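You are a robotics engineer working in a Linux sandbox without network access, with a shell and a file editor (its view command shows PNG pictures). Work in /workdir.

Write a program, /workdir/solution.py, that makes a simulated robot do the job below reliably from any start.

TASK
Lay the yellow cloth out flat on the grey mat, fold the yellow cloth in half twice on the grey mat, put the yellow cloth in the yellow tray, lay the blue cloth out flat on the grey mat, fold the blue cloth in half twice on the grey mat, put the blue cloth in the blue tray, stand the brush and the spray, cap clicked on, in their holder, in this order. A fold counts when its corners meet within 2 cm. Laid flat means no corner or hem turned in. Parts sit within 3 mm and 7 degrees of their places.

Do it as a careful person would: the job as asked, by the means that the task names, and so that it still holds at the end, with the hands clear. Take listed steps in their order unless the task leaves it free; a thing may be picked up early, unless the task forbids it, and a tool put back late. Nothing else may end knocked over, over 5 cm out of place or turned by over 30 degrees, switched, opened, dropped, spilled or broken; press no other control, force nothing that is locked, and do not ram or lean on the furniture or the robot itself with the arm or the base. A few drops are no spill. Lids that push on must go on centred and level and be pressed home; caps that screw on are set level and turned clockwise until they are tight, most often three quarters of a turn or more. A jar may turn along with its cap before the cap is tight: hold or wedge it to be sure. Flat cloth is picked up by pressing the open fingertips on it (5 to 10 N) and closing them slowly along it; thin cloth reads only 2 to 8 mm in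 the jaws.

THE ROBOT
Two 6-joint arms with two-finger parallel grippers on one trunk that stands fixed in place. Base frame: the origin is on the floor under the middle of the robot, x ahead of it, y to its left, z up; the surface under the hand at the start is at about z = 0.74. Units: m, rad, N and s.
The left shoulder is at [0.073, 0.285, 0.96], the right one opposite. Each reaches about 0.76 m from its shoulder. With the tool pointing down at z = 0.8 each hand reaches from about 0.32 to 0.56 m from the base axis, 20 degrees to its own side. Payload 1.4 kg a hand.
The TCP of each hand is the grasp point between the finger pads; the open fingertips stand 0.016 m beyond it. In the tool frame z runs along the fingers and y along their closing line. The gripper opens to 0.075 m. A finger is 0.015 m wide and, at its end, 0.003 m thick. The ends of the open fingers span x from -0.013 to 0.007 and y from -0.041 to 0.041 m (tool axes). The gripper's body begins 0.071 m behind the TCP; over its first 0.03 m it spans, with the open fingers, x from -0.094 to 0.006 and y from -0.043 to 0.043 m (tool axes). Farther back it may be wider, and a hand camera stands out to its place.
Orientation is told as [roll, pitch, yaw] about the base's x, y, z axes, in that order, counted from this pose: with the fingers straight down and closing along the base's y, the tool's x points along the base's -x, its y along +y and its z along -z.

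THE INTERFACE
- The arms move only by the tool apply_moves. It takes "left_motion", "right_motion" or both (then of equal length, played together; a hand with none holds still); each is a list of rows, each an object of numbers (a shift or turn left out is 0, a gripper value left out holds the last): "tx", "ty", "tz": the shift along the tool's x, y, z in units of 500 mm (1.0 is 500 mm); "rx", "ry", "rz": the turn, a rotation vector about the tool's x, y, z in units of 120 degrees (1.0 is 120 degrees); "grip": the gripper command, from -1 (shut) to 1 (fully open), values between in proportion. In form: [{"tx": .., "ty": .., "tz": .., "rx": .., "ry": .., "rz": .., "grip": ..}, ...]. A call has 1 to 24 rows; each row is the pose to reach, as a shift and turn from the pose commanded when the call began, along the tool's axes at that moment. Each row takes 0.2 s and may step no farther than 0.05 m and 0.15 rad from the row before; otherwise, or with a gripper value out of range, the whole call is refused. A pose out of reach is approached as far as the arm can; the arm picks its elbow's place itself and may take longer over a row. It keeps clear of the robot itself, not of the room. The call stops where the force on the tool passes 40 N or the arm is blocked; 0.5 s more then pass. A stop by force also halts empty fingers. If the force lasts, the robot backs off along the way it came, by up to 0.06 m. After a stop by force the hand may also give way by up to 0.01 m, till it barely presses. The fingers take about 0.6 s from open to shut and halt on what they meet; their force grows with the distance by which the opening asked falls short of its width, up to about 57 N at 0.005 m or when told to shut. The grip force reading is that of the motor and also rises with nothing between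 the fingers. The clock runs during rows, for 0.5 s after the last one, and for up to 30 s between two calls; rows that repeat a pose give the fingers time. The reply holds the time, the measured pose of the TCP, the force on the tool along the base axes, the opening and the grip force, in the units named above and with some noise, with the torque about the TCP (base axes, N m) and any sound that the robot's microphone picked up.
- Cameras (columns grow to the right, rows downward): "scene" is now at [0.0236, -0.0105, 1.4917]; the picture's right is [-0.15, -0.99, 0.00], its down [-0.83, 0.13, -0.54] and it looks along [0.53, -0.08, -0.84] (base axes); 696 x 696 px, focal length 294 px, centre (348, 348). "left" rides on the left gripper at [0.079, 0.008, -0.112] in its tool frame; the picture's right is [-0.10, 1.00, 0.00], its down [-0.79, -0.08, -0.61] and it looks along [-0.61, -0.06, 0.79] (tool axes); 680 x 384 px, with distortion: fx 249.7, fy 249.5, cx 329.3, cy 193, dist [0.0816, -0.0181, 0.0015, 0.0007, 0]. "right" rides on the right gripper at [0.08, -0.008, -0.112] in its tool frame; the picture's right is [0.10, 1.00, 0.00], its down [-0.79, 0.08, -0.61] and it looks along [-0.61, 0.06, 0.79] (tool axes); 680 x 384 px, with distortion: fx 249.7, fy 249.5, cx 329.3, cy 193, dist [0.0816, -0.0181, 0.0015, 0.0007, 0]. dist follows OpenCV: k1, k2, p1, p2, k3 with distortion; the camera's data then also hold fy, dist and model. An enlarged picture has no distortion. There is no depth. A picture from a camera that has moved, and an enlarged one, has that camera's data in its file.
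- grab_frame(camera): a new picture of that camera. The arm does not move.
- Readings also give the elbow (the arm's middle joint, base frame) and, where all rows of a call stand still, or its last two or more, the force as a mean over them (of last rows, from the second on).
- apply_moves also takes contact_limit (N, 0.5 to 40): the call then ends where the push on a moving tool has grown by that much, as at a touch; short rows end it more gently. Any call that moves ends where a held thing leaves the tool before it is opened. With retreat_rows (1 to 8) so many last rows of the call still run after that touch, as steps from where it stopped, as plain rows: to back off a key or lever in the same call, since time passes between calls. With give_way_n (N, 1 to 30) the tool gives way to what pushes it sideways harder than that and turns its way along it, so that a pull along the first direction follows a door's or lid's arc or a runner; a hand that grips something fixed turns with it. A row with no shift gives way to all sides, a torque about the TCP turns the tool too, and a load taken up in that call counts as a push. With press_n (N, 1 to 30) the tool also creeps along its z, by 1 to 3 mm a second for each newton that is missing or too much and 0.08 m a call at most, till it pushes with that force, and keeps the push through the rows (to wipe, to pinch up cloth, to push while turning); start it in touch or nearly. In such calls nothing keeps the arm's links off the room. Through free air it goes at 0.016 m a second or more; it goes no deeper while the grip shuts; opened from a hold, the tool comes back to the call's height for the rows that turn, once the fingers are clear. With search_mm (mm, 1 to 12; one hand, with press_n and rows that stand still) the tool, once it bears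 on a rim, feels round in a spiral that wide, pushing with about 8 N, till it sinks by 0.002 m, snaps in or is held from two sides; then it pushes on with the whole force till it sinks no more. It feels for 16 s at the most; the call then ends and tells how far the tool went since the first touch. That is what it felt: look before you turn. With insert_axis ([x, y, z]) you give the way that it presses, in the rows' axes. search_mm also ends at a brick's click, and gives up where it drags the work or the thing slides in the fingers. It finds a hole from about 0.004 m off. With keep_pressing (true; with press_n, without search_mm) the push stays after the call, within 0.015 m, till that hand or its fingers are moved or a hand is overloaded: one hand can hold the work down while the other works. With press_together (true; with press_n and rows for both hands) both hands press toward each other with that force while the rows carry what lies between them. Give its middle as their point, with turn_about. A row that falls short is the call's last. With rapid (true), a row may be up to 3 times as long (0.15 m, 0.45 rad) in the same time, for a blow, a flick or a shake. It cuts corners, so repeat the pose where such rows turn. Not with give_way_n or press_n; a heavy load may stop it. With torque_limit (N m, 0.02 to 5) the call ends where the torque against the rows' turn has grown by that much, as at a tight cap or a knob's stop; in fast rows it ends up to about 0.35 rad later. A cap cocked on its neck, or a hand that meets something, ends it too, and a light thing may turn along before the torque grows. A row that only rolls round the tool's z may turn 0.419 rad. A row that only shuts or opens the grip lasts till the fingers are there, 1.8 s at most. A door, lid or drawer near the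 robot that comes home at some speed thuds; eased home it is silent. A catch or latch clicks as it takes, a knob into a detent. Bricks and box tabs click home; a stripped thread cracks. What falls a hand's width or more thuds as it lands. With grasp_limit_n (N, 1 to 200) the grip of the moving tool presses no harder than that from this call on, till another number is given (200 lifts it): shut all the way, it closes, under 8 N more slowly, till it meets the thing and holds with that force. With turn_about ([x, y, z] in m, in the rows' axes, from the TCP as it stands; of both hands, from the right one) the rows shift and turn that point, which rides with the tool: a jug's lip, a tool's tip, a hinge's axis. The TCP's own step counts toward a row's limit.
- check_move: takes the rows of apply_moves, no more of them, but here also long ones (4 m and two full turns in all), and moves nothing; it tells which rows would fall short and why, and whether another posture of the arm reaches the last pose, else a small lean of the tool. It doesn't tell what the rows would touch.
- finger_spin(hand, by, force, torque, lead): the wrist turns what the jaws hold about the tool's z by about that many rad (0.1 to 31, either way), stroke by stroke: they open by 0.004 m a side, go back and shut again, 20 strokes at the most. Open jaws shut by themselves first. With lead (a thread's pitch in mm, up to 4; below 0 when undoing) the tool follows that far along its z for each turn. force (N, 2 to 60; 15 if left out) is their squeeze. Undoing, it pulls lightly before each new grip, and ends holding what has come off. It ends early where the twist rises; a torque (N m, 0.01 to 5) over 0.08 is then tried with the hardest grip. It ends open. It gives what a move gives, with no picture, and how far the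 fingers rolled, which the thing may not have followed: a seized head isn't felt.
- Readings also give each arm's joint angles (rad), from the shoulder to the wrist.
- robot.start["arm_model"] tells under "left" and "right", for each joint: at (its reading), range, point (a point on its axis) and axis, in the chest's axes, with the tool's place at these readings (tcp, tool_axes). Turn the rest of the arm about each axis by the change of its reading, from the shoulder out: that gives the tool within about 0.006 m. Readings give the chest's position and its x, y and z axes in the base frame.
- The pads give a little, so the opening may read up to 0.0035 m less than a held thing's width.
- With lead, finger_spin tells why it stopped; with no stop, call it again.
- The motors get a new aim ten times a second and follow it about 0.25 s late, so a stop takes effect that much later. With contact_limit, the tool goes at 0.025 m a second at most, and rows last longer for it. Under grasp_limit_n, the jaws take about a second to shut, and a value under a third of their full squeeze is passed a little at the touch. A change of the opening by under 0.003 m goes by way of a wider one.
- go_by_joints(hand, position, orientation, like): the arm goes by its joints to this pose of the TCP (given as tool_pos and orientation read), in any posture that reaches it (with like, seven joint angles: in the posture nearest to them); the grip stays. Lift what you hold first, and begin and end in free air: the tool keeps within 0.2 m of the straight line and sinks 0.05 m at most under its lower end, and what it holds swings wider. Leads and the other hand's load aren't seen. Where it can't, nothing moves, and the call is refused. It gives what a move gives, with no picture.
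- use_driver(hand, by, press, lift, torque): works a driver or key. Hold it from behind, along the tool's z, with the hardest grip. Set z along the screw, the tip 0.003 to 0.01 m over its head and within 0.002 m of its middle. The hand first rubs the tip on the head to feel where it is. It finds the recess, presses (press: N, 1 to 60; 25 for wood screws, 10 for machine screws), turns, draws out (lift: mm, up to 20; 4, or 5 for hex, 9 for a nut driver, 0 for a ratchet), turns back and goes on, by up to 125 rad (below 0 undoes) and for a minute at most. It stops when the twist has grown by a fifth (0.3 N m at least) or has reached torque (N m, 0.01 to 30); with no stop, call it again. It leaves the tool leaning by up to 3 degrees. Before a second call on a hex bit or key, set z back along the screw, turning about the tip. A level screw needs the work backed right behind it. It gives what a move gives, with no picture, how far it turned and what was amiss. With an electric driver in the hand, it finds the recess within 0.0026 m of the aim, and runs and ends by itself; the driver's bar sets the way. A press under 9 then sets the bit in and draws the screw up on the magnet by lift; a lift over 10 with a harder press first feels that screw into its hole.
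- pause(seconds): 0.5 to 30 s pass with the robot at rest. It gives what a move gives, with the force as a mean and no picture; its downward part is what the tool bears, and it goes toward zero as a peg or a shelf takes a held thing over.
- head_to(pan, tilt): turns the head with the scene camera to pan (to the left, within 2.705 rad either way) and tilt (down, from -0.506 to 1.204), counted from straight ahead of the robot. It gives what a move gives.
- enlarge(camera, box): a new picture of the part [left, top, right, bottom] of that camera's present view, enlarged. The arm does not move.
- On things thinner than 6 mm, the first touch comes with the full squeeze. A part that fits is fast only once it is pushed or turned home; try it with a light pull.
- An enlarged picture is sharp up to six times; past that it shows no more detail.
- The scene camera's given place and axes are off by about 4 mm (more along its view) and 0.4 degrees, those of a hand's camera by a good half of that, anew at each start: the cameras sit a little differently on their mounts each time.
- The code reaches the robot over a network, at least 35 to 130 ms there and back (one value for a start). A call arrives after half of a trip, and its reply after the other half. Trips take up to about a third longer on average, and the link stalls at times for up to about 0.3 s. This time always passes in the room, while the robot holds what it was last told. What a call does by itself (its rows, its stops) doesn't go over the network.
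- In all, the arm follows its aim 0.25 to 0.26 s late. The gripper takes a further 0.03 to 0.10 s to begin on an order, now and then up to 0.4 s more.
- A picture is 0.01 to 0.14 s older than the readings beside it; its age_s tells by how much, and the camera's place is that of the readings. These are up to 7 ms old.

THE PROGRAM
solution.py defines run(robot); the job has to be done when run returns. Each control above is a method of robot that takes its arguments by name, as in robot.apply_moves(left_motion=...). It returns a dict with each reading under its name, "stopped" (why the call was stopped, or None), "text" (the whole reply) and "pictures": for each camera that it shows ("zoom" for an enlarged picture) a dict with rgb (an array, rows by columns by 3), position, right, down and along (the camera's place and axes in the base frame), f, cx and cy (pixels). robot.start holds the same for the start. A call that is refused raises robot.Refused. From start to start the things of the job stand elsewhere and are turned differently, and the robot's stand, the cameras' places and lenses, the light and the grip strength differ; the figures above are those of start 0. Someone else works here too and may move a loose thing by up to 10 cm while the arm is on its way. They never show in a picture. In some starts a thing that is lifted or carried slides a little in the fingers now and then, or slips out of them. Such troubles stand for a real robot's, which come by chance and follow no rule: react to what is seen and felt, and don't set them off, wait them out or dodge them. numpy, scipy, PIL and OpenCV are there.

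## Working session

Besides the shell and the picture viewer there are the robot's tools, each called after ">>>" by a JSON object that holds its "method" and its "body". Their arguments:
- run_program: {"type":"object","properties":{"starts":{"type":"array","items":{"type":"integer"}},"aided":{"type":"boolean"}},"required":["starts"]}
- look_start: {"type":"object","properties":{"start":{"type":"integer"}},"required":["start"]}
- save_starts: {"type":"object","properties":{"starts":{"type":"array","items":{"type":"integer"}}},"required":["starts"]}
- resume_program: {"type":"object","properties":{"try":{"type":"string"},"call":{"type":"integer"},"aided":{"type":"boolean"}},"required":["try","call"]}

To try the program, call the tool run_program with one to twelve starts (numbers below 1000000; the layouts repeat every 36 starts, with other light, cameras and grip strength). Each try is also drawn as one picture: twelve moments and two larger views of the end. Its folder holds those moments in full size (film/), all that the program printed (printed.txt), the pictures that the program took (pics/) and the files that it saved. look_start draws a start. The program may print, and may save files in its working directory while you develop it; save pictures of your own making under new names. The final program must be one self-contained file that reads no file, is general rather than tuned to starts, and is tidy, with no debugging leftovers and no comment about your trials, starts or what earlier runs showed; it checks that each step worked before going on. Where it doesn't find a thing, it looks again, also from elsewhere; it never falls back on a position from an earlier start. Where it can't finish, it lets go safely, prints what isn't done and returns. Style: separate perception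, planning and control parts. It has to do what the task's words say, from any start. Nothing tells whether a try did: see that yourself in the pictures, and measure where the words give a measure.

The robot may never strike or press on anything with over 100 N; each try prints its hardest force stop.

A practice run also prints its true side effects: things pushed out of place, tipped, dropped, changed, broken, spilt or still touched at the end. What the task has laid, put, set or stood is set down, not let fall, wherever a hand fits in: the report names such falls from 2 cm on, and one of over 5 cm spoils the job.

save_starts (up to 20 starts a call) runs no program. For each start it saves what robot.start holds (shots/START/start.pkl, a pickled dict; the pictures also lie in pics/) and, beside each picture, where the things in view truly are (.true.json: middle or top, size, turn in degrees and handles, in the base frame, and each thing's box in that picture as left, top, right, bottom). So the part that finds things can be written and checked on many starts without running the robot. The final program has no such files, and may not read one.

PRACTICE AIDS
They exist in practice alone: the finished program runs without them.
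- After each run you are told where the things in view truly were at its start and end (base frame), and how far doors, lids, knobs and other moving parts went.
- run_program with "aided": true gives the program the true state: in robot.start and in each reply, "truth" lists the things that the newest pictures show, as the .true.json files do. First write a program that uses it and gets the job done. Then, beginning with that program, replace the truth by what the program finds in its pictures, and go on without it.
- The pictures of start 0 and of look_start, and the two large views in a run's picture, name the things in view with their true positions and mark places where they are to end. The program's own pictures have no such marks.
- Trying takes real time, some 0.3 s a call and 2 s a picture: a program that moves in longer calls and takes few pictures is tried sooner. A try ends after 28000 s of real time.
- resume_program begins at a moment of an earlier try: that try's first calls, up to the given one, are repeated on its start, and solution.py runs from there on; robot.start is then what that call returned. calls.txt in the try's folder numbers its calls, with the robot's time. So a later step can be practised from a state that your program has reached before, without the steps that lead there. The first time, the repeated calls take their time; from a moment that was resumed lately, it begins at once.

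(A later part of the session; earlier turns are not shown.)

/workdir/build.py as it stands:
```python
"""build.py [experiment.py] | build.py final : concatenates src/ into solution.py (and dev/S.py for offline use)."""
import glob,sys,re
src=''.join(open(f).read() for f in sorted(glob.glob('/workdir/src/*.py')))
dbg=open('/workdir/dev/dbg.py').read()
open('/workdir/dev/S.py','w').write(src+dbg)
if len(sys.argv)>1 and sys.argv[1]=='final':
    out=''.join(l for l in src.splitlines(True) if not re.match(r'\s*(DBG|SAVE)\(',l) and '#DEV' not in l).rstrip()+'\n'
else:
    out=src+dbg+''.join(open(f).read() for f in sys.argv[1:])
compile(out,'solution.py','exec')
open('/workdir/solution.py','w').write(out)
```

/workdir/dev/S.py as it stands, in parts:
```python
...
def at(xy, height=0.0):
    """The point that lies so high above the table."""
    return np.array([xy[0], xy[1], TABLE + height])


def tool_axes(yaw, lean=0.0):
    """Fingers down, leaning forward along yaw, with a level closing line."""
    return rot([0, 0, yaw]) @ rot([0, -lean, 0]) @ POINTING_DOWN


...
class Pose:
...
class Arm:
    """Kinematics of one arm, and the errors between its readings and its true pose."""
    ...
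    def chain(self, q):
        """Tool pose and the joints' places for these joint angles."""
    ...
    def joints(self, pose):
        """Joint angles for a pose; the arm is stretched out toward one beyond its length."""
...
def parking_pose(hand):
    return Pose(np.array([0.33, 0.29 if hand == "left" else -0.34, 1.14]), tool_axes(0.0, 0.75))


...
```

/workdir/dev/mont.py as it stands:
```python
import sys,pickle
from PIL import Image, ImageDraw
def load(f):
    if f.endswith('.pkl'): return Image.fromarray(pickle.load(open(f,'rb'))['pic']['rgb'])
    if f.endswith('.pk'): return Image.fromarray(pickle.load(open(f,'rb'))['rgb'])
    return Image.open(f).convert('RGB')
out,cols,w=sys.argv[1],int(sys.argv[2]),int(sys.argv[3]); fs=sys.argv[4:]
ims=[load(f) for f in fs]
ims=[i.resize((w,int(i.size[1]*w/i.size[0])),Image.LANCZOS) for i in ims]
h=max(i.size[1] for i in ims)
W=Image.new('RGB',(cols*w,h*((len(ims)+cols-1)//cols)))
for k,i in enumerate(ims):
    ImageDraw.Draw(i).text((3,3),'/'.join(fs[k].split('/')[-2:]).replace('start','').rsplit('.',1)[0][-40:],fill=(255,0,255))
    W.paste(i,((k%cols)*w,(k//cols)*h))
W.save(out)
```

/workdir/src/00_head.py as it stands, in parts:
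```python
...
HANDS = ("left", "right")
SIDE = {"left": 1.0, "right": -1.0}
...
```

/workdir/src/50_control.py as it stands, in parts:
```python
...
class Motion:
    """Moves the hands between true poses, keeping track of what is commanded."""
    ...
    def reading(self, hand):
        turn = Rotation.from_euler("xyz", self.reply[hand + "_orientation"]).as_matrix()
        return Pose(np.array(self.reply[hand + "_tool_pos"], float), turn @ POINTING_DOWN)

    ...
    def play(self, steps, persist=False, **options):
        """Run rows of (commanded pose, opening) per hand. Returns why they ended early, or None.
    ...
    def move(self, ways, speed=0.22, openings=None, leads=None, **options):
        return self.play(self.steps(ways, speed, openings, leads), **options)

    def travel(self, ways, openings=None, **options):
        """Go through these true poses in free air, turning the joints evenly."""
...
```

```bash
cd /workdir; cut -c1-190 runs/022_start18/log.txt | sed 's/np.float64//g' | tail -75; grep -v 'stage\|holder' runs/022_start5/log.txt | cut -c1-190 | sed -n '14,32p'
```

```text
Square(middle=array([0.4307, 0.0586]), yaw=0.0) [#36 t=40.8 real=82]
resume {'left': False, 'right': False} [-0.0029  0.0014 -0.0009] [-0.002   0.0008 -0.0004] [#39 t=42.0 real=87]
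look {'brush': 'err[0.5, -1.2, 0.0] tilt0', 'spray': 'err[0.9, -1.3, 0.0] tilt0', 'cap': 'err[0.9, -0.0, 0.5] tilt0'} [#40 t=42.0 real=92]
  sight brush expected err[0.5, -1.2, 0.0] tilt0 seen ([-3.4, -0.6, 0.0], 'err[-2.9, -1.8, 0.0] tilt0', 0.71)
  sight brush expected err[-2.9, -1.8, 0.0] tilt0 seen ([-0.0, -0.9, 0.0], 'err[-2.9, -2.6, 0.0] tilt0', 0.9)
 took brush [-4.4 -0.8 43.2] [ 0.093 -0.001 -0.996] r [ 0.282 -0.354] z=24.5 tilt=0.6 w=20.6 g=49 F=[-1.  1.  1.] t=53.7 #48
 carried r [ 0.477 -0.383] z=67.2 tilt=-0.3 w=20.6 g=50 F=[-2.  1.  1.] t=56.5 #49
  held brush expected err[-3.6, -4.0, -1.8] tilt1 seen ([2.0, 2.2, 0.0], 'err[-1.6, -1.8, -1.8] tilt1', 0.9)
  holder (array([-2.7, -2.7]), (-0.0))
  stage0 0.024999999999999998 [ 1.2 -0.2 22.9] r [ 0.473 -0.386] z=52.9 tilt=-0.2 w=20.5 g=50 F=[-1.  1.  1.] t=59.5 #55
  stage 0.024999999999999998 [-0.3 -0.2 22. ] r [ 0.472 -0.386] z=52.0 tilt=-0.0 w=20.5 g=50 F=[ 0.  1. -0.] t=61.0 #57
  down [-0.8  0.3 -1.7] r [ 0.471 -0.385] z=28.3 tilt=0.1 w=20.5 g=50 F=[-1.  0.  0.] t=63.2 #58
  held brush expected err[-3.2, -2.8, -2.7] tilt0 seen ([4.9, 6.1, 0.0], 'err[1.8, 3.3, -2.7] tilt0', 0.71)
  released [ 1.1 -0.3 -0.9] r [ 0.472 -0.386] z=27.4 tilt=-0.2 w=43.6 g=0 F=[1. 0. 0.] t=65.5 #62
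look {'brush': 'err[0.3, -0.5, -1.0] tilt0', 'spray': 'err[0.9, -1.6, 0.0] tilt0', 'cap': 'err[1.0, -0.2, 0.5] tilt0'} [#65 t=69.3 real=149]
STEP OK [#65 t=69.3 real=149]
look {'brush': 'err[0.3, -0.5, -1.0] tilt0', 'spray': 'err[0.9, -1.5, 0.0] tilt0', 'cap': 'err[1.0, -0.2, 0.5] tilt0'} [#66 t=69.3 real=152]
cap gap None
look {'brush': 'err[0.3, -0.5, -1.0] tilt0', 'spray': 'err[0.9, -1.5, 0.0] tilt0', 'cap': 'err[1.0, -0.2, 0.5] tilt0'} [#68 t=69.3 real=157]
  sight spray expected err[0.9, -1.5, 0.0] tilt0 seen ([-2.3, -3.2, 0.0], 'err[-1.4, -4.7, 0.0] tilt0', 1.0)
  sight spray expected err[-1.4, -4.7, 0.0] tilt0 seen ([-0.8, 0.4, 0.0], 'err[-2.2, -4.2, 0.0] tilt0', 1.0)
 took spray [13.9 -0.9 44.9] [-0.296 -0.001 -0.955] r [ 0.337 -0.432] z=30.2 tilt=-0.1 w=30.6 g=50 F=[-1. -0. -0.] t=109.7 #79
 carried r [ 0.394 -0.055] z=57.8 tilt=-0.1 w=30.6 g=50 F=[ 0.  2. -0.] t=114.1 #80
  held spray expected err[0.1, -2.5, -0.4] tilt0 seen ([-0.0, 0.5, 0.0], 'err[0.1, -2.0, -0.4] tilt0', 0.95)
  down [-0.3 -0.3 -0.8] r [ 0.394 -0.054] z=29.4 tilt=-0.0 w=30.6 g=50 F=[ 0. -1.  3.] t=117.5 #84
  held spray expected err[-0.3, -1.3, -0.8] tilt0 seen ([0.6, -0.7, 0.0], 'err[0.3, -2.0, -0.8] tilt0', 0.95)
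  released [ 0.3  0.3 -1.1] r [ 0.395 -0.054] z=28.3 tilt=0.1 w=53.6 g=0 F=[-0.  0.  2.] t=120.2 #88
look {'brush': 'err[0.3, -0.5, -1.0] tilt0', 'spray': 'err[0.9, 0.0, 0.0] tilt0', 'cap': 'err[1.0, -0.1, 0.5] tilt0'} [#91 t=124.2 real=267]
cap gap None
look {'brush': 'err[0.3, -0.5, -1.0] tilt0', 'spray': 'err[0.8, 0.0, 0.0] tilt0', 'cap': 'err[1.0, -0.2, 0.5] tilt0'} [#93 t=124.2 real=273]
  sight cap expected err[1.0, -0.2, 0.5] tilt0 seen ([-3.9, -3.4, 0.0], 'err[-2.9, -3.6, 0.5] tilt0', 0.93)
  sight cap expected err[-2.9, -3.6, 0.5] tilt0 seen ([-1.2, 2.2, 0.0], 'err[-4.0, -1.4, 0.5] tilt0', 0.47)
 took cap [-7.6  0.2 21.7] [ 0.295 -0.001 -0.955] r [ 0.258 -0.401] z=6.2 tilt=0.1 w=22.7 g=50 F=[ 2. -1.  1.] t=139.4 #105
 carried r [ 0.388 -0.049] z=114.5 tilt=0.2 w=22.7 g=50 F=[6. 2. 1.] t=143.8 #106
  held cap expected err[-2.8, -0.8, -0.2] tilt0 seen ([0.0, 1.3, 0.0], 'err[-2.7, 0.6, -0.2] tilt0', 0.31)
  sight spray expected err[0.8, 0.0, 0.0] tilt0 seen ([-4.2, -0.4, 0.0], 'err[-3.5, -0.3, 0.0] tilt0', 1.0)
  stage0 0.095 [-0.5 -1.9 26.9] r [ 0.382 -0.05 ] z=99.1 tilt=-0.2 w=22.7 g=50 F=[3. 2. 1.] t=146.6 #112
  stage 0.095 [ 1.3 -1.1 28.4] r [ 0.384 -0.049] z=100.7 tilt=-0.1 w=22.7 g=50 F=[-0.  0.  1.] t=150.6 #117
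  stage0 0.083 [ 0.2  0.2 18.8] r [ 0.383 -0.048] z=91.0 tilt=0.3 w=22.7 g=50 F=[-0. -1.  2.] t=151.8 #118
  stage 0.083 [ 1.6 -0.2 18.2] r [ 0.384 -0.048] z=90.5 tilt=0.1 w=22.7 g=49 F=[4. 2. 0.] t=155.6 #123
  down [-1.   1.7 12.1] r [ 0.381 -0.046] z=84.4 tilt=0.8 w=22.7 g=50 F=[6. 1. 7.] t=157.6 #124
  held cap expected err[-2.5, -0.4, -2.4] tilt1 seen ([0.6, -0.2, 0.0], 'err[-2.0, -0.7, -2.4] tilt1', 0.37)
  held cap expected err[-1.4, -2.4, -0.2] tilt0 seen ([-0.3, 1.1, 0.0], 'err[-1.7, -1.3, -0.2] tilt0', 0.3)
  sight spray expected err[0.8, 0.0, 0.0] tilt0 seen ([-3.3, -2.1, 0.0], 'err[-2.5, -2.0, 0.0] tilt0', 1.0)
  stage0 0.095 [ 0.5  0.  29.7] r [ 0.384 -0.05 ] z=101.9 tilt=-0.1 w=22.7 g=50 F=[2. 1. 1.] t=162.7 #133
  stage 0.095 [-1.8 -0.9 27.7] r [ 0.382 -0.05 ] z=99.9 tilt=-0.3 w=22.7 g=50 F=[ 0. -0. -0.] t=166.6 #138
  stage0 0.083 [-0.5 -0.2 17.7] r [ 0.383 -0.05 ] z=89.9 tilt=-0.1 w=22.7 g=50 F=[-1.  1.  1.] t=167.7 #139
  stage 0.083 [-0.4  0.1 16.2] r [ 0.383 -0.049] z=88.4 tilt=0.0 w=22.8 g=50 F=[ 5.  1. -0.] t=171.7 #144
  down [-2.1  1.4  2.1] r [ 0.381 -0.048] z=74.3 tilt=0.3 w=22.8 g=50 F=[-4. -1.  3.] t=173.7 #145
  held cap expected err[-2.7, -1.5, -1.4] tilt1 seen ([0.4, -0.1, 0.0], 'err[-2.3, -1.6, -1.4] tilt1', 0.37)
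  push 5 [ 0.4 -0.   0.2] r [ 0.384 -0.049] z=72.4 tilt=0.4 w=22.8 g=50 F=[3. 2. 9.] t=174.8 #148
   ! 149 apply_moves None ['heard: snap']
  push 10 [-0.2  0.7 -1.6] r [ 0.383 -0.049] z=70.6 tilt=0.2 w=22.8 g=50 F=[-5. -3. 12.] t=175.6 #149
  push 15 [-0.1  1.  -2.6] r [ 0.383 -0.048] z=69.6 tilt=0.2 w=22.8 g=50 F=[ 4.  1. 17.] t=176.4 #150
  push 20 [-0.1  0.2 -3.6] r [ 0.383 -0.049] z=68.6 tilt=-0.0 w=22.8 g=50 F=[-1.  0. 22.] t=177.2 #151
  push 25 [-1.5 -0.1 -5.3] r [ 0.382 -0.05 ] z=67.0 tilt=-0.5 w=22.8 g=50 F=[ 0. -1. 27.] t=177.9 #152
  pushed 30.0 [-0.3  0.7 -0.1] r [ 0.383 -0.049] z=72.1 tilt=0.2 w=22.8 g=49 F=[6. 2. 6.] t=179.5 #153
  released [ 0.9 -4.1 -9.8] r [ 0.384 -0.053] z=62.3 tilt=-1.1 w=45.6 g=0 F=[-0.  0.  1.] t=181.5 #155
look {'brush': 'err[0.3, -0.5, -1.0] tilt0', 'spray': 'err[0.3, 0.1, 0.0] tilt0'} [#158 t=185.1 real=407]
cap gap None
FAILED the cap is not on the spray
look {'brush': 'err[0.3, -0.5, -1.0] tilt0', 'spray': 'err[0.4, 0.0, 0.0] tilt0'} [#160 t=185.1 real=413]
  sight spray expected err[0.4, 0.0, 0.0] tilt0 seen ([-0.2, 1.0, 0.0], 'err[0.3, 1.0, 0.0] tilt0', 1.0)
  sight spray expected err[0.3, 1.0, 0.0] tilt0 seen ([-0.9, 0.5, 0.0], 'err[-0.6, 1.6, 0.0] tilt0', 1.0)
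 took spray [21.6  0.6 41.7] [-0.475 -0.001 -0.88 ] r [ 0.394 -0.047] z=30.6 tilt=-0.1 w=30.5 g=50 F=[2. 1. 0.] t=197.9 #171
 carried r [ 0.434 -0.381] z=65.3 tilt=-0.0 w=30.5 g=50 F=[ 2. -0. -1.] t=201.5 #172
  held spray expected err[0.6, -1.9, -0.1] tilt0 seen ([-0.0, 0.0, 0.0], 'err[0.6, -1.8, -0.1] tilt0', 0.95)
  holder (array([-0.2, -1.6]), (0.1))
  stage0 0.024999999999999998 [-2.1  0.4 20.5] r [ 0.431 -0.38 ] z=53.9 tilt=0.5 w=30.5 g=50 F=[-1.  1.  2.] t=204.1 #178
  stage 0.024999999999999998 [-2.9 -0.1 20.3] r [ 0.431 -0.381] z=53.8 tilt=0.0 w=30.5 g=50 F=[ 4. -1. -2.] t=207.9 #183
  down [-0.4  0.   0.3] r [ 0.433 -0.381] z=33.8 tilt=0.1 w=30.5 g=50 F=[-2. -0.  4.] t=210.1 #184
  held spray expected err[0.2, -1.9, -0.7] tilt0 seen ([-1.9, -0.7, 0.0], 'err[-1.7, -2.6, -0.7] tilt0', 0.43)
  released [0.2 0.4 0.4] r [ 0.433 -0.38 ] z=34.2 tilt=-0.0 w=53.5 g=0 F=[-0. -0.  0.] t=212.8 #188
look {'brush': 'err[0.3, -0.5, -1.0] tilt0', 'spray': 'err[0.8, -0.2, -1.0] tilt0'} [#191 t=216.4 real=489]
STEP OK [#191 t=216.4 real=489]
look {'brush': 'err[1.3, -0.5, -1.0] tilt0', 'spray': 'err[0.6, -1.5, 0.0] tilt0', 'cap': 'err[0.9, -0.1, 0.5] tilt0'} [#71 t=71.5 real=152]
STEP OK [#71 t=71.5 real=152]
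look {'brush': 'err[1.3, -0.5, -1.0] tilt0', 'spray': 'err[0.6, -1.5, 0.0] tilt0', 'cap': 'err[0.9, -0.1, 0.5] tilt0'} [#72 t=71.5 real=155]
cap gap None
look {'brush': 'err[1.3, -0.5, -1.0] tilt0', 'spray': 'err[0.6, -1.5, 0.0] tilt0', 'cap': 'err[0.9, -0.0, 0.5] tilt0'} [#74 t=71.5 real=161]
  sight cap expected err[0.9, -0.0, 0.5] tilt0 seen ([-2.1, -0.7, 0.0], 'err[-1.2, -0.7, 0.5] tilt0', 0.88)
  sight cap expected err[-1.2, -0.7, 0.5] tilt0 seen ([-0.1, 0.5, 0.0], 'err[-1.3, -0.2, 0.5] tilt0', 0.9)
 took cap [-10.4  -0.5  20. ] [ 0.479  0.002 -0.878] r [ 0.242 -0.34 ] z=6.3 tilt=0.1 w=22.6 g=50 F=[ 0. -1. -0.] t=87.0 #85
 carried r [ 0.222 -0.52 ] z=111.5 tilt=0.3 w=22.6 g=50 F=[ 3. -2. -0.] t=90.2 #86
  held cap expected err[0.2, -1.2, 0.9] tilt1 seen ([-0.2, 0.9, 0.0], 'err[-0.1, -0.3, 0.9] tilt1', 0.4)
  sight spray expected err[0.6, -1.5, 0.0] tilt0 seen None
  released [ 0.4 -0.1 -0.4] r [ 0.242 -0.341] z=5.8 tilt=0.0 w=45.8 g=0 F=[-3.  0.  2.] t=97.3 #94
look {'brush': 'err[1.3, -0.5, -1.0] tilt0', 'spray': 'err[0.4, -1.6, 0.0] tilt0', 'cap': 'err[1.2, -0.7, 0.5] tilt0'} [#97 t=100.6 real=245]
cap gap None
look {'brush': 'err[1.3, -0.5, -1.0] tilt0', 'spray': 'err[0.7, -1.5, 0.0] tilt0', 'cap': 'err[1.3, -0.7, 0.5] tilt0'} [#99 t=100.6 real=250]
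  sight cap expected err[1.3, -0.7, 0.5] tilt0 seen ([-2.1, -1.3, 0.0], 'err[-0.8, -2.0, 0.5] tilt0', 1.0)
  sight cap expected err[-0.8, -2.0, 0.5] tilt0 seen ([-0.8, 0.2, 0.0], 'err[-1.6, -1.8, 0.5] tilt0', 0.77)
 took cap [-10.5  -0.4  19.9] [ 0.479 -0.001 -0.878] r [ 0.244 -0.335] z=6.2 tilt=0.2 w=22.8 g=53 F=[ 1. -0. -0.] t=114.5 #111
 carried r [ 0.222 -0.52 ] z=114.2 tilt=-0.1 w=22.8 g=53 F=[ 1. -1.  1.] t=117.6 #112
```

```bash
cd /workdir && python3 dev/mont.py /tmp/m.png 4 480 $(ls runs/022_start18/d*.jpg | grep -v items | awk 'NR<=4 || (NR>=9 && NR<=16)') $(ls runs/022_start5/d*cap.jpg | head -2) $(ls runs/022_start0/d*cap.jpg | head -2)
```

```text
(no output)
```

View /tmp/m.png

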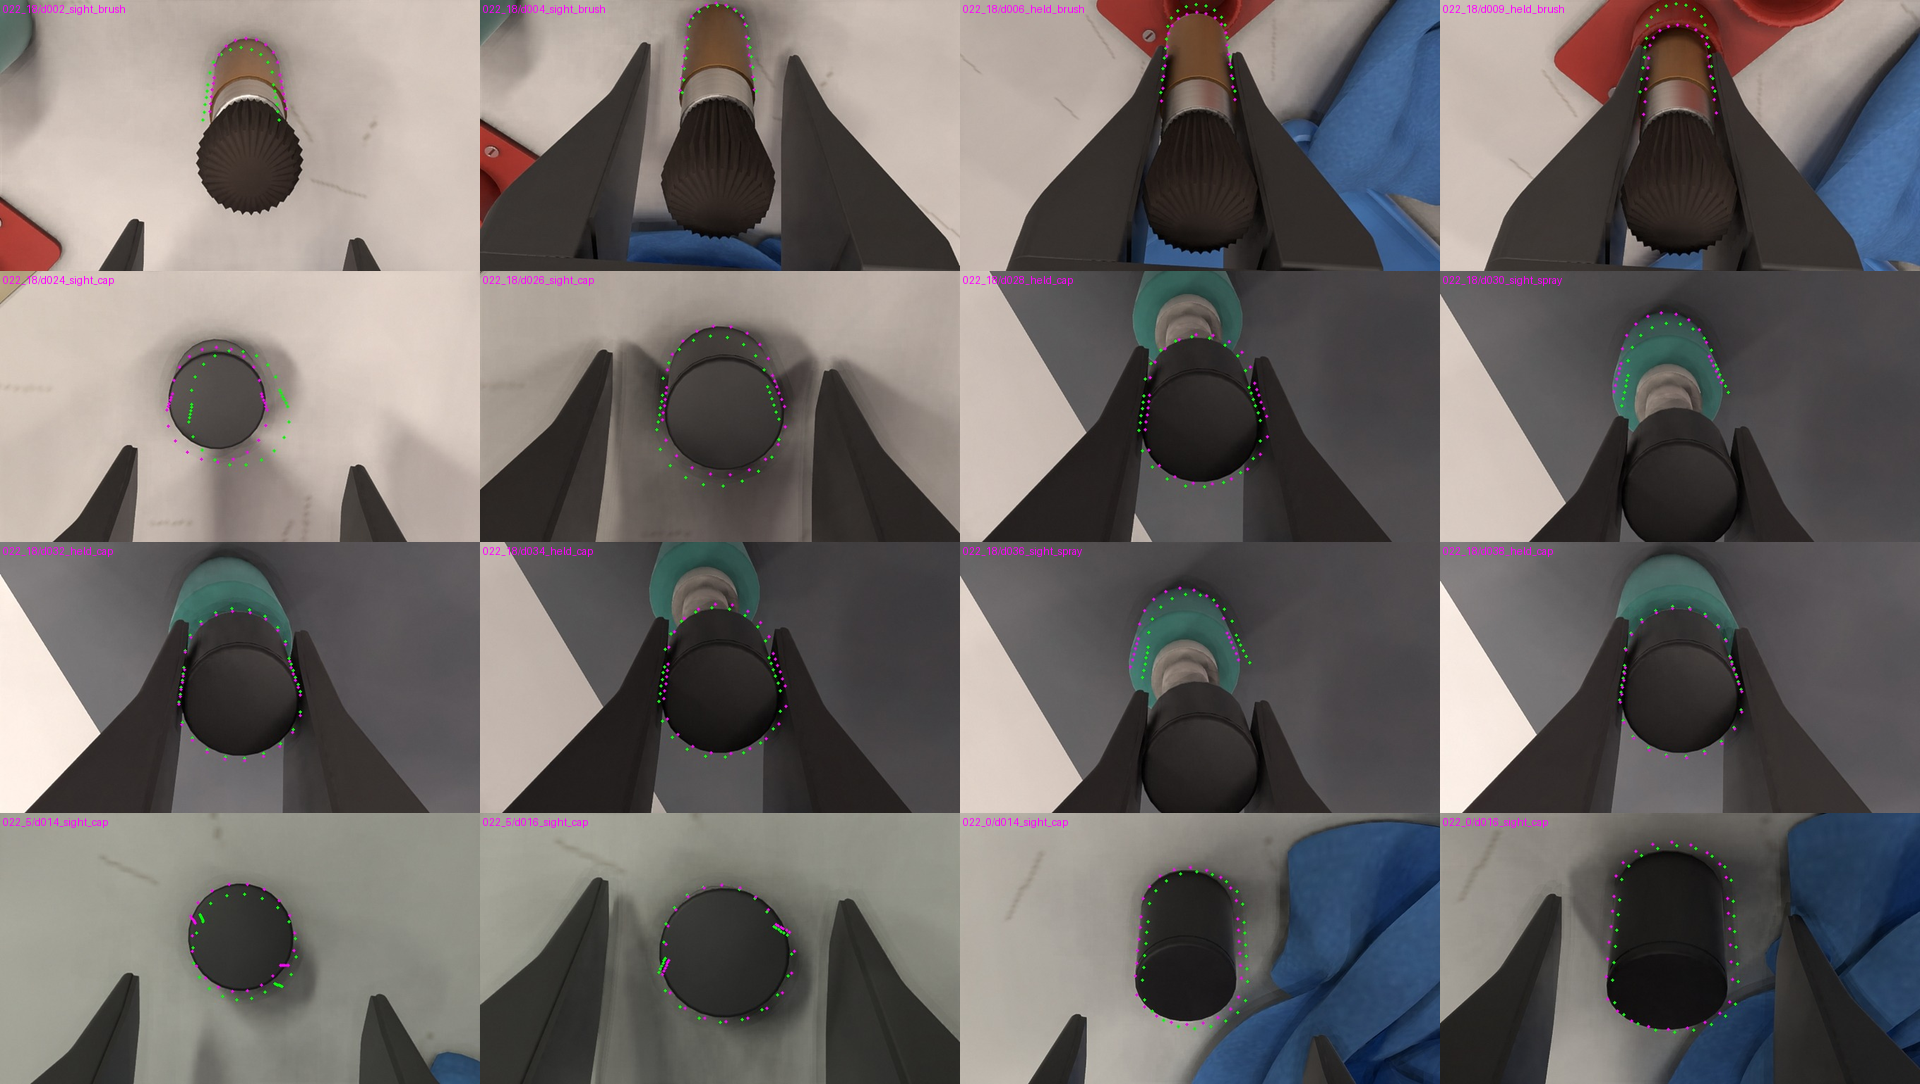

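```bash
cd /workdir && grep -v 'stage0\|holder\|^look' runs/022_start0/log.txt | cut -c1-150 | sed -n '12,40p'; cat > dev/e11.py <<'E'
def run(robot):
    m = Motion(robot); m.move({h: [parking_pose(h)] for h in HANDS}); rec = []
    for pl in ([0.45, 0.2], [0.33, 0.17]):
        P = {h: Pose(at([pl[0], SIDE[h] * pl[1]], 0.14), tool_axes(0, 0.3)) for h in HANDS}; m.travel({h: [p] for h, p in P.items()})
        q0 = {h: m.arms[h].joints(P[h]) for h in HANDS}
        def go(tag, ds):
            m.play({h: [(m.arms[h].chain(q0[h] + d * Arm.LAG * np.array([1, 1, -1, 1, 1, 1]))[0], 0.075) for d in ds] for h in HANDS})
            for h in HANDS: rec.append((tag, h, ds[-1], (m.arms[h].joints(m.reading(h)) - q0[h]) * np.array([1, 1, -1, 1, 1, 1])))
        go('start', [-4])
        for d in list(np.arange(-1, 3.01, 0.25)): go('up', [d])
        for d in list(np.arange(2.5, -2.01, -0.25)): go('down', [d])
        go('wait', [-2] * 10)
        for d in (2, -2, 4, -4, 3, 0): go('jump', [d])
        for d in (0, 0.3, -0.3, 0): go('dither', [d + a for a in (2, -1.7, 1.4, -1.1, 0.8, -0.5, 0)])
    _pk.dump(rec, open('rec.pk', 'wb'))
E
python3 build.py dev/e11.py
```

```text
  held brush expected err[3.6, -3.5, -1.1] tilt1 seen ([-3.7, 2.3, 0.0], 'err[-0.0, -1.2, -1.1] tilt1', 0.38)
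  released [-0.9  0.6 -1.6] r [ 0.486 -0.434] z=27.8 tilt=-0.1 w=43.6 g=0 F=[-3.  1.  2.] t=71.3 #71
STEP OK [#74 t=74.9 real=155]
cap gap None
  sight cap expected err[1.4, -0.4, 0.5] tilt0 seen ([-1.8, -0.7, 0.0], 'err[-0.4, -1.1, 0.5] tilt0', 0.93)
  sight cap expected err[-0.4, -1.1, 0.5] tilt0 seen ([-1.3, -0.5, 0.0], 'err[-1.7, -1.7, 0.5] tilt0', 0.9)
 took cap [ 5.1 -0.8 22.7] [-0.2   0.   -0.98] r [ 0.327 -0.316] z=5.1 tilt=0.1 w=22.5 g=57 F=[ 2.  1. -0.] t=89.5 #86
 carried r [ 0.377 -0.54 ] z=113.8 tilt=-0.3 w=22.5 g=57 F=[-4.  3. -1.] t=92.5 #87
  held cap expected err[-1.9, -1.2, -0.2] tilt0 seen ([2.4, -2.8, 0.0], 'err[0.5, -4.0, -0.2] tilt0', 0.43)
  sight spray expected err[1.5, -1.6, 0.0] tilt0 seen ([-0.9, -2.1, 0.0], 'err[0.7, -3.6, 0.0] tilt0', 1.0)
  stage 0.095 [ 0.1  1.3 29.7] r [ 0.376 -0.541] z=102.2 tilt=-0.0 w=22.5 g=57 F=[ 4. -4. -1.] t=99.3 #98
  stage 0.083 [ 0.2  0.3 17.6] r [ 0.376 -0.542] z=90.1 tilt=-0.1 w=22.5 g=56 F=[ 3. -2. -0.] t=104.8 #104
  down [-0.2 -0.9 12.6] r [ 0.376 -0.543] z=85.1 tilt=0.1 w=22.5 g=58 F=[-1.  2.  9.] t=107.0 #105
  held cap expected err[-2.5, -1.5, -0.9] tilt0 seen ([2.5, -2.4, 0.0], 'err[0.0, -3.9, -0.9] tilt0', 0.47)
  held cap expected err[-0.9, -0.6, 0.1] tilt1 seen ([1.8, -2.9, 0.0], 'err[0.8, -3.5, 0.1] tilt1', 0.49)
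  sight spray expected err[1.5, -1.6, 0.0] tilt0 seen ([0.3, -1.4, 0.0], 'err[1.8, -3.0, 0.0] tilt0', 1.0)
  stage 0.095 [-0.3  0.4 29.1] r [ 0.377 -0.541] z=101.6 tilt=0.1 w=22.5 g=57 F=[-2.  2. -2.] t=113.7 #116
  stage 0.083 [ 2.1 -1.1 24.2] r [ 0.38  -0.543] z=96.7 tilt=0.2 w=22.5 g=57 F=[-0.  1. 10.] t=119.0 #122
  down [ 2.1 -2.4 24.1] r [ 0.38  -0.544] z=96.6 tilt=-0.1 w=22.5 g=57 F=[ 0. -0. 15.] t=120.2 #123
  held cap expected err[-1.9, -1.5, -1.4] tilt1 seen ([2.0, -1.8, 0.0], 'err[0.1, -3.3, -1.4] tilt1', 0.43)
  held cap expected err[-0.9, -0.2, -0.5] tilt1 seen ([1.8, -1.8, 0.0], 'err[0.9, -2.0, -0.5] tilt1', 0.5)
  sight spray expected err[0.5, -0.6, 0.0] tilt0 seen ([0.5, -2.0, 0.0], 'err[1.0, -2.5, 0.0] tilt0', 1.0)
  stage 0.095 [ 0.1  0.4 28.6] r [ 0.379 -0.542] z=101.1 tilt=-0.0 w=22.5 g=57 F=[ 2. -1.  0.] t=127.5 #135
  stage 0.083 [ 0.9 -0.7 24.4] r [ 0.38  -0.543] z=96.9 tilt=-0.0 w=22.5 g=57 F=[-0. -1. 11.] t=133.0 #141
  down [ 1.7 -1.7 24.2] r [ 0.381 -0.544] z=96.7 tilt=-0.2 w=22.5 g=57 F=[-0.  1. 14.] t=134.2 #142
  held cap expected err[-1.6, -1.3, -1.3] tilt1 seen ([1.9, -1.2, 0.0], 'err[0.3, -2.5, -1.3] tilt1', 0.44)
  held cap expected err[-0.5, -0.2, -0.1] tilt1 seen ([1.9, -2.1, 0.0], 'err[1.4, -2.3, -0.1] tilt1', 0.49)
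  sight spray expected err[0.5, -0.6, 0.0] tilt0 seen ([0.8, -2.3, 0.0], 'err[1.4, -2.9, 0.0] tilt0', 1.0)
  stage 0.095 [-0.2  0.  28.9] r [ 0.376 -0.543] z=101.4 tilt=-0.0 w=22.5 g=57 F=[-1.  0.  0.] t=139.9 #152
```

>>> {"method": "run_program", "body": {"starts": [0,18]}}

```text
start 0: the program ran to its end; ended at 96 s after 99 calls; force stops 0; side effects: none; picture: runs/023_start0/film.png
truly, at the start (base frame, m): yellow cloth middle [0.34, 0.263, 0.753]; grey mat top [0.433, 0.01, 0.74], turned -90.0 degrees; yellow tray top [0.573, 0.282, 0.744], turned -90.0 degrees; blue cloth middle [0.4, -0.291, 0.752]; blue tray top [0.573, -0.262, 0.744], turned -90.0 degrees; screen spray middle [0.371, -0.538, 0.786], turned -27.0 degrees; dust brush middle [0.495, -0.501, 0.787], turned 123.0 degrees; spray cap middle [0.325, -0.314, 0.754], turned 64.0 degrees; parcel box right front ear middle [0.297, -0.701, 0.741], turned to -0.0 degrees (shut 90.0, open 0.0); parcel box inner wall middle [0.418, -0.648, 0.741], turned to -0.0 degrees (shut 90.0, open 0.0); mended phone middle [0.468, -0.565, 0.748], turned -174.0 degrees; parcel box wall top middle [0.418, -0.675, 0.741], turned to -0.0 degrees (shut 90.0, open 0.0); parcel box front wall middle [0.418, -0.703, 0.741], turned to -0.0 degrees (shut 90.0, open 0.0); parcel box right side middle [0.297, -0.793, 0.741], turned to 0.0 degrees (shut 90.0, open 0.0); parcel box middle [0.418, -0.793, 0.741], turned -180.0 degrees
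truly, at the end (base frame, m): yellow cloth middle [0.34, 0.263, 0.753]; grey mat top [0.433, 0.01, 0.74], turned -90.0 degrees; yellow tray top [0.573, 0.282, 0.744], turned -90.0 degrees; blue cloth middle [0.4, -0.291, 0.752]; screen spray middle [0.371, -0.538, 0.786], turned -27.0 degrees; dust brush middle [0.495, -0.501, 0.787], turned 123.0 degrees; spray cap middle [0.325, -0.314, 0.754], turned 64.0 degrees; blue tray middle [0.573, -0.262, 0.75], turned -90.0 degrees; yellow tray middle [0.573, 0.282, 0.75], turned -90.0 degrees; mended phone middle [0.468, -0.565, 0.748], turned -174.0 degrees
truly, parts that move: parcel box right front ear turns from 90 (shut) to 0 (open) degrees: -0 at the start, -0 to -0 on the way, -0 at the end; parcel box inner wall turns from 90 (shut) to 0 (open) degrees: -0 at the start, -0 to -0 on the way, -0 at the end; parcel box wall top turns from 90 (shut) to 0 (open) degrees: -0 at the start, -0 to -0 on the way, -0 at the end; parcel box front wall turns from 90 (shut) to 0 (open) degrees: -0 at the start, -0 to -0 on the way, -0 at the end; parcel box right side turns from 90 (shut) to 0 (open) degrees: 0 at the start, 0 to 0 on the way, 0 at the end

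start 18: the program ran to its end; ended at 94 s after 99 calls; force stops 0; side effects: none; picture: runs/023_start18/film.png
truly, at the start (base frame, m): yellow cloth middle [0.354, 0.324, 0.754]; grey mat top [0.433, 0.06, 0.74], turned -90.0 degrees; yellow tray top [0.573, 0.332, 0.744], turned -90.0 degrees; blue cloth middle [0.4, -0.241, 0.752]; blue tray top [0.573, -0.212, 0.744], turned -90.0 degrees; screen spray middle [0.338, -0.423, 0.786], turned -16.0 degrees; dust brush middle [0.292, -0.349, 0.787], turned 158.0 degrees; spray cap middle [0.269, -0.402, 0.754], turned 160.0 degrees; blue tray middle [0.573, -0.212, 0.75], turned -90.0 degrees; mended phone middle [0.468, -0.515, 0.748], turned -174.0 degrees
truly, at the end (base frame, m): yellow cloth middle [0.354, 0.324, 0.754]; grey mat top [0.433, 0.06, 0.74], turned -90.0 degrees; yellow tray top [0.573, 0.332, 0.744], turned -90.0 degrees; blue cloth middle [0.4, -0.241, 0.752]; blue tray top [0.573, -0.212, 0.744], turned -90.0 degrees; screen spray middle [0.338, -0.423, 0.786], turned -16.0 degrees; dust brush middle [0.292, -0.349, 0.787], turned 158.0 degrees; spray cap middle [0.269, -0.402, 0.754], turned 160.0 degrees; blue tray middle [0.573, -0.212, 0.75], turned -90.0 degrees; yellow tray middle [0.573, 0.332, 0.75], turned -90.0 degrees; mended phone middle [0.468, -0.515, 0.748], turned -174.0 degrees
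truly, parts that move: parcel box inner wall turns from 90 (shut) to 0 (open) degrees: -0 at the start, -0 to -0 on the way, -0 at the end; parcel box wall top turns from 90 (shut) to 0 (open) degrees: -0 at the start, -0 to -0 on the way, -0 at the end
```

```bash
cd /workdir && python3 - <<'E'
import pickle,numpy as np
np.set_printoptions(precision=1,suppress=True,linewidth=200,floatmode='fixed',formatter={'float':lambda x:f'{x:5.1f}'})
LAG=np.array([0.0037, 0.011, 0.008, 0.005, 0.006, 0.0065])
R=[[r for r in pickle.load(open(f'runs/023_start{s}/rec.pk','rb')) if r[1]==h] for s,h in ((0,'right'),(18,'right'),(18,'left'))]
for a,b,c in list(zip(*R))[:48]: print(f'{a[0]:6s}{a[2]:5.2f}',*[(x[2]*LAG-x[3])*1e3 for x in (a,b,c)])
E
```

```text
start -4.00 [ -4.5 -15.7  -3.5  -5.1  -5.1  -6.6] [ -6.9 -21.3  -6.8   1.8  -2.9  -5.7] [ -8.3 -18.0  -7.3  -6.1  -7.5  -7.3]
up    -1.00 [  0.9  15.2  15.2   5.5   2.7   2.7] [ -1.1   4.4   6.9   9.6   5.6   6.6] [ -1.5   4.8  -2.8  -2.4   1.8   6.1]
up    -0.75 [  2.7  16.0  17.5   7.0   4.6   4.1] [ -0.3   2.6   2.6   5.1   3.5   6.9] [ -0.6   7.7  -1.0  -1.5   3.3   7.7]
up    -0.50 [  3.6  18.9  19.2   7.8   6.1   5.7] [  0.6   5.3   4.8   6.7   5.0   8.5] [ -0.2  10.1   0.9  -0.0   4.6   8.9]
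up    -0.25 [  2.9   5.3   3.3  -2.8   3.5   2.1] [  1.8   8.1   6.9   8.1   6.6  10.3] [  0.2   9.3   2.2   0.2   2.8   6.8]
up     0.00 [  3.6   8.1   4.9  -2.0   4.9   3.5] [  2.2   8.1   7.9   4.9   4.0   7.3] [  1.1  11.9   4.5   1.8   4.3   8.4]
up     0.25 [  4.7  10.8   7.3  -0.3   6.5   5.4] [  3.2  10.6   9.1   5.7   5.6   9.0] [  2.2  12.0   6.3   2.0   3.8   7.1]
up     0.50 [  3.7  12.7  12.1   3.5   7.7   5.1] [  4.1  13.4  11.1   6.9   7.1  10.6] [  0.9  14.3   7.5   2.9   4.6   6.6]
up     0.75 [  4.7  15.4  14.1   4.7   9.2   6.7] [  3.3  11.0  11.8   6.9   5.2   7.3] [  2.1  17.0   9.9   4.5   6.2   8.4]
up     1.00 [  3.9  16.7  15.8   5.9   5.2   2.8] [  3.8  13.1  14.5   7.2   5.1   8.3] [  1.8  10.6  12.9   7.7   3.6   6.4]
up     1.25 [  4.6   9.9   8.4   1.0   6.1   3.7] [  4.8  15.5  16.0   8.3   6.7  10.0] [  3.2  13.6  15.0   8.9   6.2   8.5]
up     1.50 [  5.6  12.4   9.6   1.7   7.7   5.4] [  4.5  10.6   9.9   3.0   5.0   6.2] [  1.2   6.8   2.0   0.6   3.6   3.2]
up     1.75 [  4.2  13.8  13.4   5.0   9.3   6.7] [  5.4  13.1  12.4   5.0   6.5   7.8] [  2.4   9.5   4.4   2.3   5.1   5.0]
up     2.00 [  3.8  16.4  14.8   5.6   6.5   4.2] [  4.2  14.1  13.2   5.8   7.6   7.3] [  0.1  11.6   4.5   2.1   5.7   3.6]
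up     2.25 [  4.1  16.9  15.1   5.1   6.3   5.0] [  5.1  16.8  15.2   7.0   9.1   8.9] [  0.9  14.7   7.0   3.5   7.2   5.1]
up     2.50 [  2.9   9.7   6.8  -0.4   7.4   6.0] [  5.1  10.1   8.3   1.7   7.2   6.3] [  2.5  15.0   8.0   3.7   7.2   6.2]
up     2.75 [  3.3  12.1  10.3   2.6   8.7   7.1] [  6.1  12.9  10.3   2.9   8.7   7.9] [  3.9  17.8  10.5   5.5   8.8   8.3]
up     3.00 [  3.2  14.3  11.1   3.0   5.7   3.9] [  6.3  15.1  12.3   4.7  10.0   8.8] [  4.8  20.6  12.5   6.7  10.3   9.9]
down   2.50 [  2.1   9.1   7.5   0.5   2.4  -0.6] [  4.9   9.8   8.6   2.3   7.1   6.1] [  4.4  14.2   6.9   3.4   7.2   6.1]
down   2.25 [  0.9   6.3   5.1  -1.1   0.8  -2.5] [  0.2   6.0   5.5   0.1   2.5   3.7] [  2.0  12.6   7.3   3.5   5.8   5.0]
down   2.00 [  1.6   3.0   2.7  -2.1  -0.2  -2.5] [ -0.7   3.4   3.3  -1.5   1.0   2.0] [  0.7   9.9   5.3   1.1   4.2   2.0]
down   1.75 [  0.7   0.3   0.7  -3.4  -1.7  -4.1] [ -0.9   0.9   1.7  -2.5  -0.3   1.1] [ -0.6   6.2   0.9  -3.6   3.1  -0.2]
down   1.50 [  0.3  -1.9  -1.2  -4.5  -1.5   0.6] [ -0.3  -1.7   0.2  -3.4  -1.9  -1.0] [  0.6   5.3   1.9  -1.6   1.7   0.4]
down   1.25 [ -0.4  -4.6  -2.8  -5.4  -2.9  -0.8] [ -0.9  -4.6  -2.4  -5.1  -3.3  -2.3] [ -0.1   0.8  -2.5  -5.5   0.7  -1.2]
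down   1.00 [ -0.1  -5.9  -1.0   0.1  -3.7  -2.9] [  0.0  -5.9  -2.4   0.4  -1.0  -2.6] [ -0.5  -2.1  -4.8  -6.7  -0.6  -2.3]
down   0.75 [ -1.1  -8.3  -2.4  -1.0  -5.2  -4.6] [ -0.9  -8.6  -4.4  -0.9  -2.5  -4.2] [ -1.2  -4.6  -6.9  -8.3  -2.1  -3.7]
down   0.50 [ -1.6 -10.6  -2.0  -0.0  -5.8  -2.9] [ -1.1 -10.5  -5.9  -2.5  -3.8  -5.2] [ -3.1  -6.3  -3.7  -2.2  -3.5  -2.1]
down   0.25 [ -2.3 -13.0  -4.3  -1.9  -7.2  -4.3] [ -1.1  -6.8  -0.7  -0.7  -1.0  -1.0] [ -2.7  -9.0  -5.4  -3.3  -4.6  -2.5]
down   0.00 [ -3.2 -15.7  -6.3  -3.2  -8.7  -5.9] [ -2.0  -9.6  -2.7  -2.0  -2.5  -2.6] [ -2.5 -12.1  -8.9  -5.5  -5.8  -3.0]
down  -0.25 [ -3.4 -17.0  -8.0  -4.1  -8.3  -6.7] [ -2.2 -12.4  -4.8  -3.4  -4.4  -5.4] [ -3.5 -14.3 -10.4  -6.2  -5.0  -6.6]
down  -0.50 [ -1.5 -16.4 -10.3  -6.1   1.2  -3.5] [ -3.1 -15.2  -6.8  -4.6  -5.9  -7.0] [ -4.3 -13.1  -8.3  -7.2  -6.4  -8.1]
down  -0.75 [ -2.1 -15.8  -8.4  -4.8  -0.7  -4.7] [ -3.6 -17.0 -10.7  -7.4  -6.5  -8.1] [ -5.0 -15.8 -10.1  -8.4  -7.9  -9.5]
down  -1.00 [ -2.7 -18.5 -10.2  -6.0  -2.1  -6.0] [ -2.7 -18.6 -11.6  -7.5  -2.9  -2.2] [ -3.3 -17.8 -11.9  -9.6  -3.1  -3.8]
down  -1.25 [ -3.1 -20.9 -13.8  -9.3  -4.0  -9.1] [ -3.9 -18.4 -12.4  -8.7  -5.5  -5.9] [ -4.7 -18.5 -12.6  -9.8  -5.2  -5.8]
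down  -1.50 [ -4.3 -12.6  -0.3   1.1  -5.5  -4.6] [ -4.5 -11.5  -3.2  -1.1  -6.9  -7.6] [ -5.2 -11.4  -4.4  -4.6  -7.4  -7.5]
down  -1.75 [ -5.2 -15.3  -2.3  -0.1  -7.0  -6.3] [ -5.5 -13.9  -4.7  -2.1  -8.5  -9.3] [ -5.1 -14.1  -6.4  -5.8  -8.6  -8.1]
down  -2.00 [ -4.7 -18.5  -5.4  -1.9  -8.1  -6.5] [ -3.2 -17.8  -9.3  -5.5  -3.9  -2.1] [ -2.7 -14.2  -8.2  -5.8  -2.9  -3.4]
wait  -2.00 [ -4.9 -16.7  -3.0   0.7  -8.7  -6.6] [ -2.5 -17.6  -8.9  -5.2  -3.3  -3.4] [ -3.2 -14.4  -9.0  -6.8  -5.0  -4.0]
jump   2.00 [  2.6   9.7   8.2   5.5  -2.3  -0.9] [  4.7   9.4   9.6   6.7   3.1   5.8] [  1.2  16.3  13.7   7.3   0.3   6.6]
jump  -2.00 [ -6.0 -14.0  -2.0   1.4  -7.1  -9.3] [ -6.3 -13.4  -3.5  -2.8  -7.2  -5.0] [ -7.3 -13.5  -0.7  -0.3  -8.4  -8.9]
jump   4.00 [  3.5   7.7   3.3  -2.2   2.0   4.3] [  5.2   8.0   1.3   0.3   4.5   3.4] [  2.6  16.0   9.7   2.9   4.6   5.8]
jump  -4.00 [ -4.7 -13.4  -6.5  -3.9  -3.6  -3.4] [ -2.0 -13.0  -7.6  -7.3  -2.3  -3.9] [ -0.9 -11.0  -0.3  -5.6  -4.8  -5.0]
jump   3.00 [  3.9  13.7  15.2  11.3   3.5   6.8] [  1.6  17.5  14.2   5.8   1.0   4.5] [  6.2  21.8  24.0  13.0   6.9  11.9]
jump   0.00 [ -4.0 -14.2  -3.8   0.7 -10.1  -4.6] [ -4.3 -13.2  -5.9  -4.9  -7.5  -5.1] [ -0.5 -11.1  -1.2  -3.2  -2.9   2.4]
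dither 0.00 [ -0.9  -3.9   2.1   2.1   0.7  -1.2] [ -0.7  -7.8  -1.5  -0.4   2.1   0.8] [ -1.4  -1.5   7.8  -0.8   0.5   2.7]
dither 0.30 [  0.6  -3.5  -0.6  -2.6  -0.5  -5.8] [ -1.3  -6.1  -2.1  -6.1  -3.0  -1.3] [ -0.3  -3.3  -0.3  -1.8   1.7   2.0]
dither-0.30 [ -0.5  -8.2  -1.5  -0.0   1.2  -2.7] [ -0.4  -5.5  -0.1  -3.5   1.5   3.0] [ -1.6  -6.1   3.5   0.6   0.9   0.9]
dither 0.00 [ -2.0  -5.4  -1.9  -5.4  -2.5  -2.6] [ -0.7  -2.5   3.1   3.0   1.9   3.9] [ -2.0  -3.0   0.2  -0.2  -1.2  -0.2]
```

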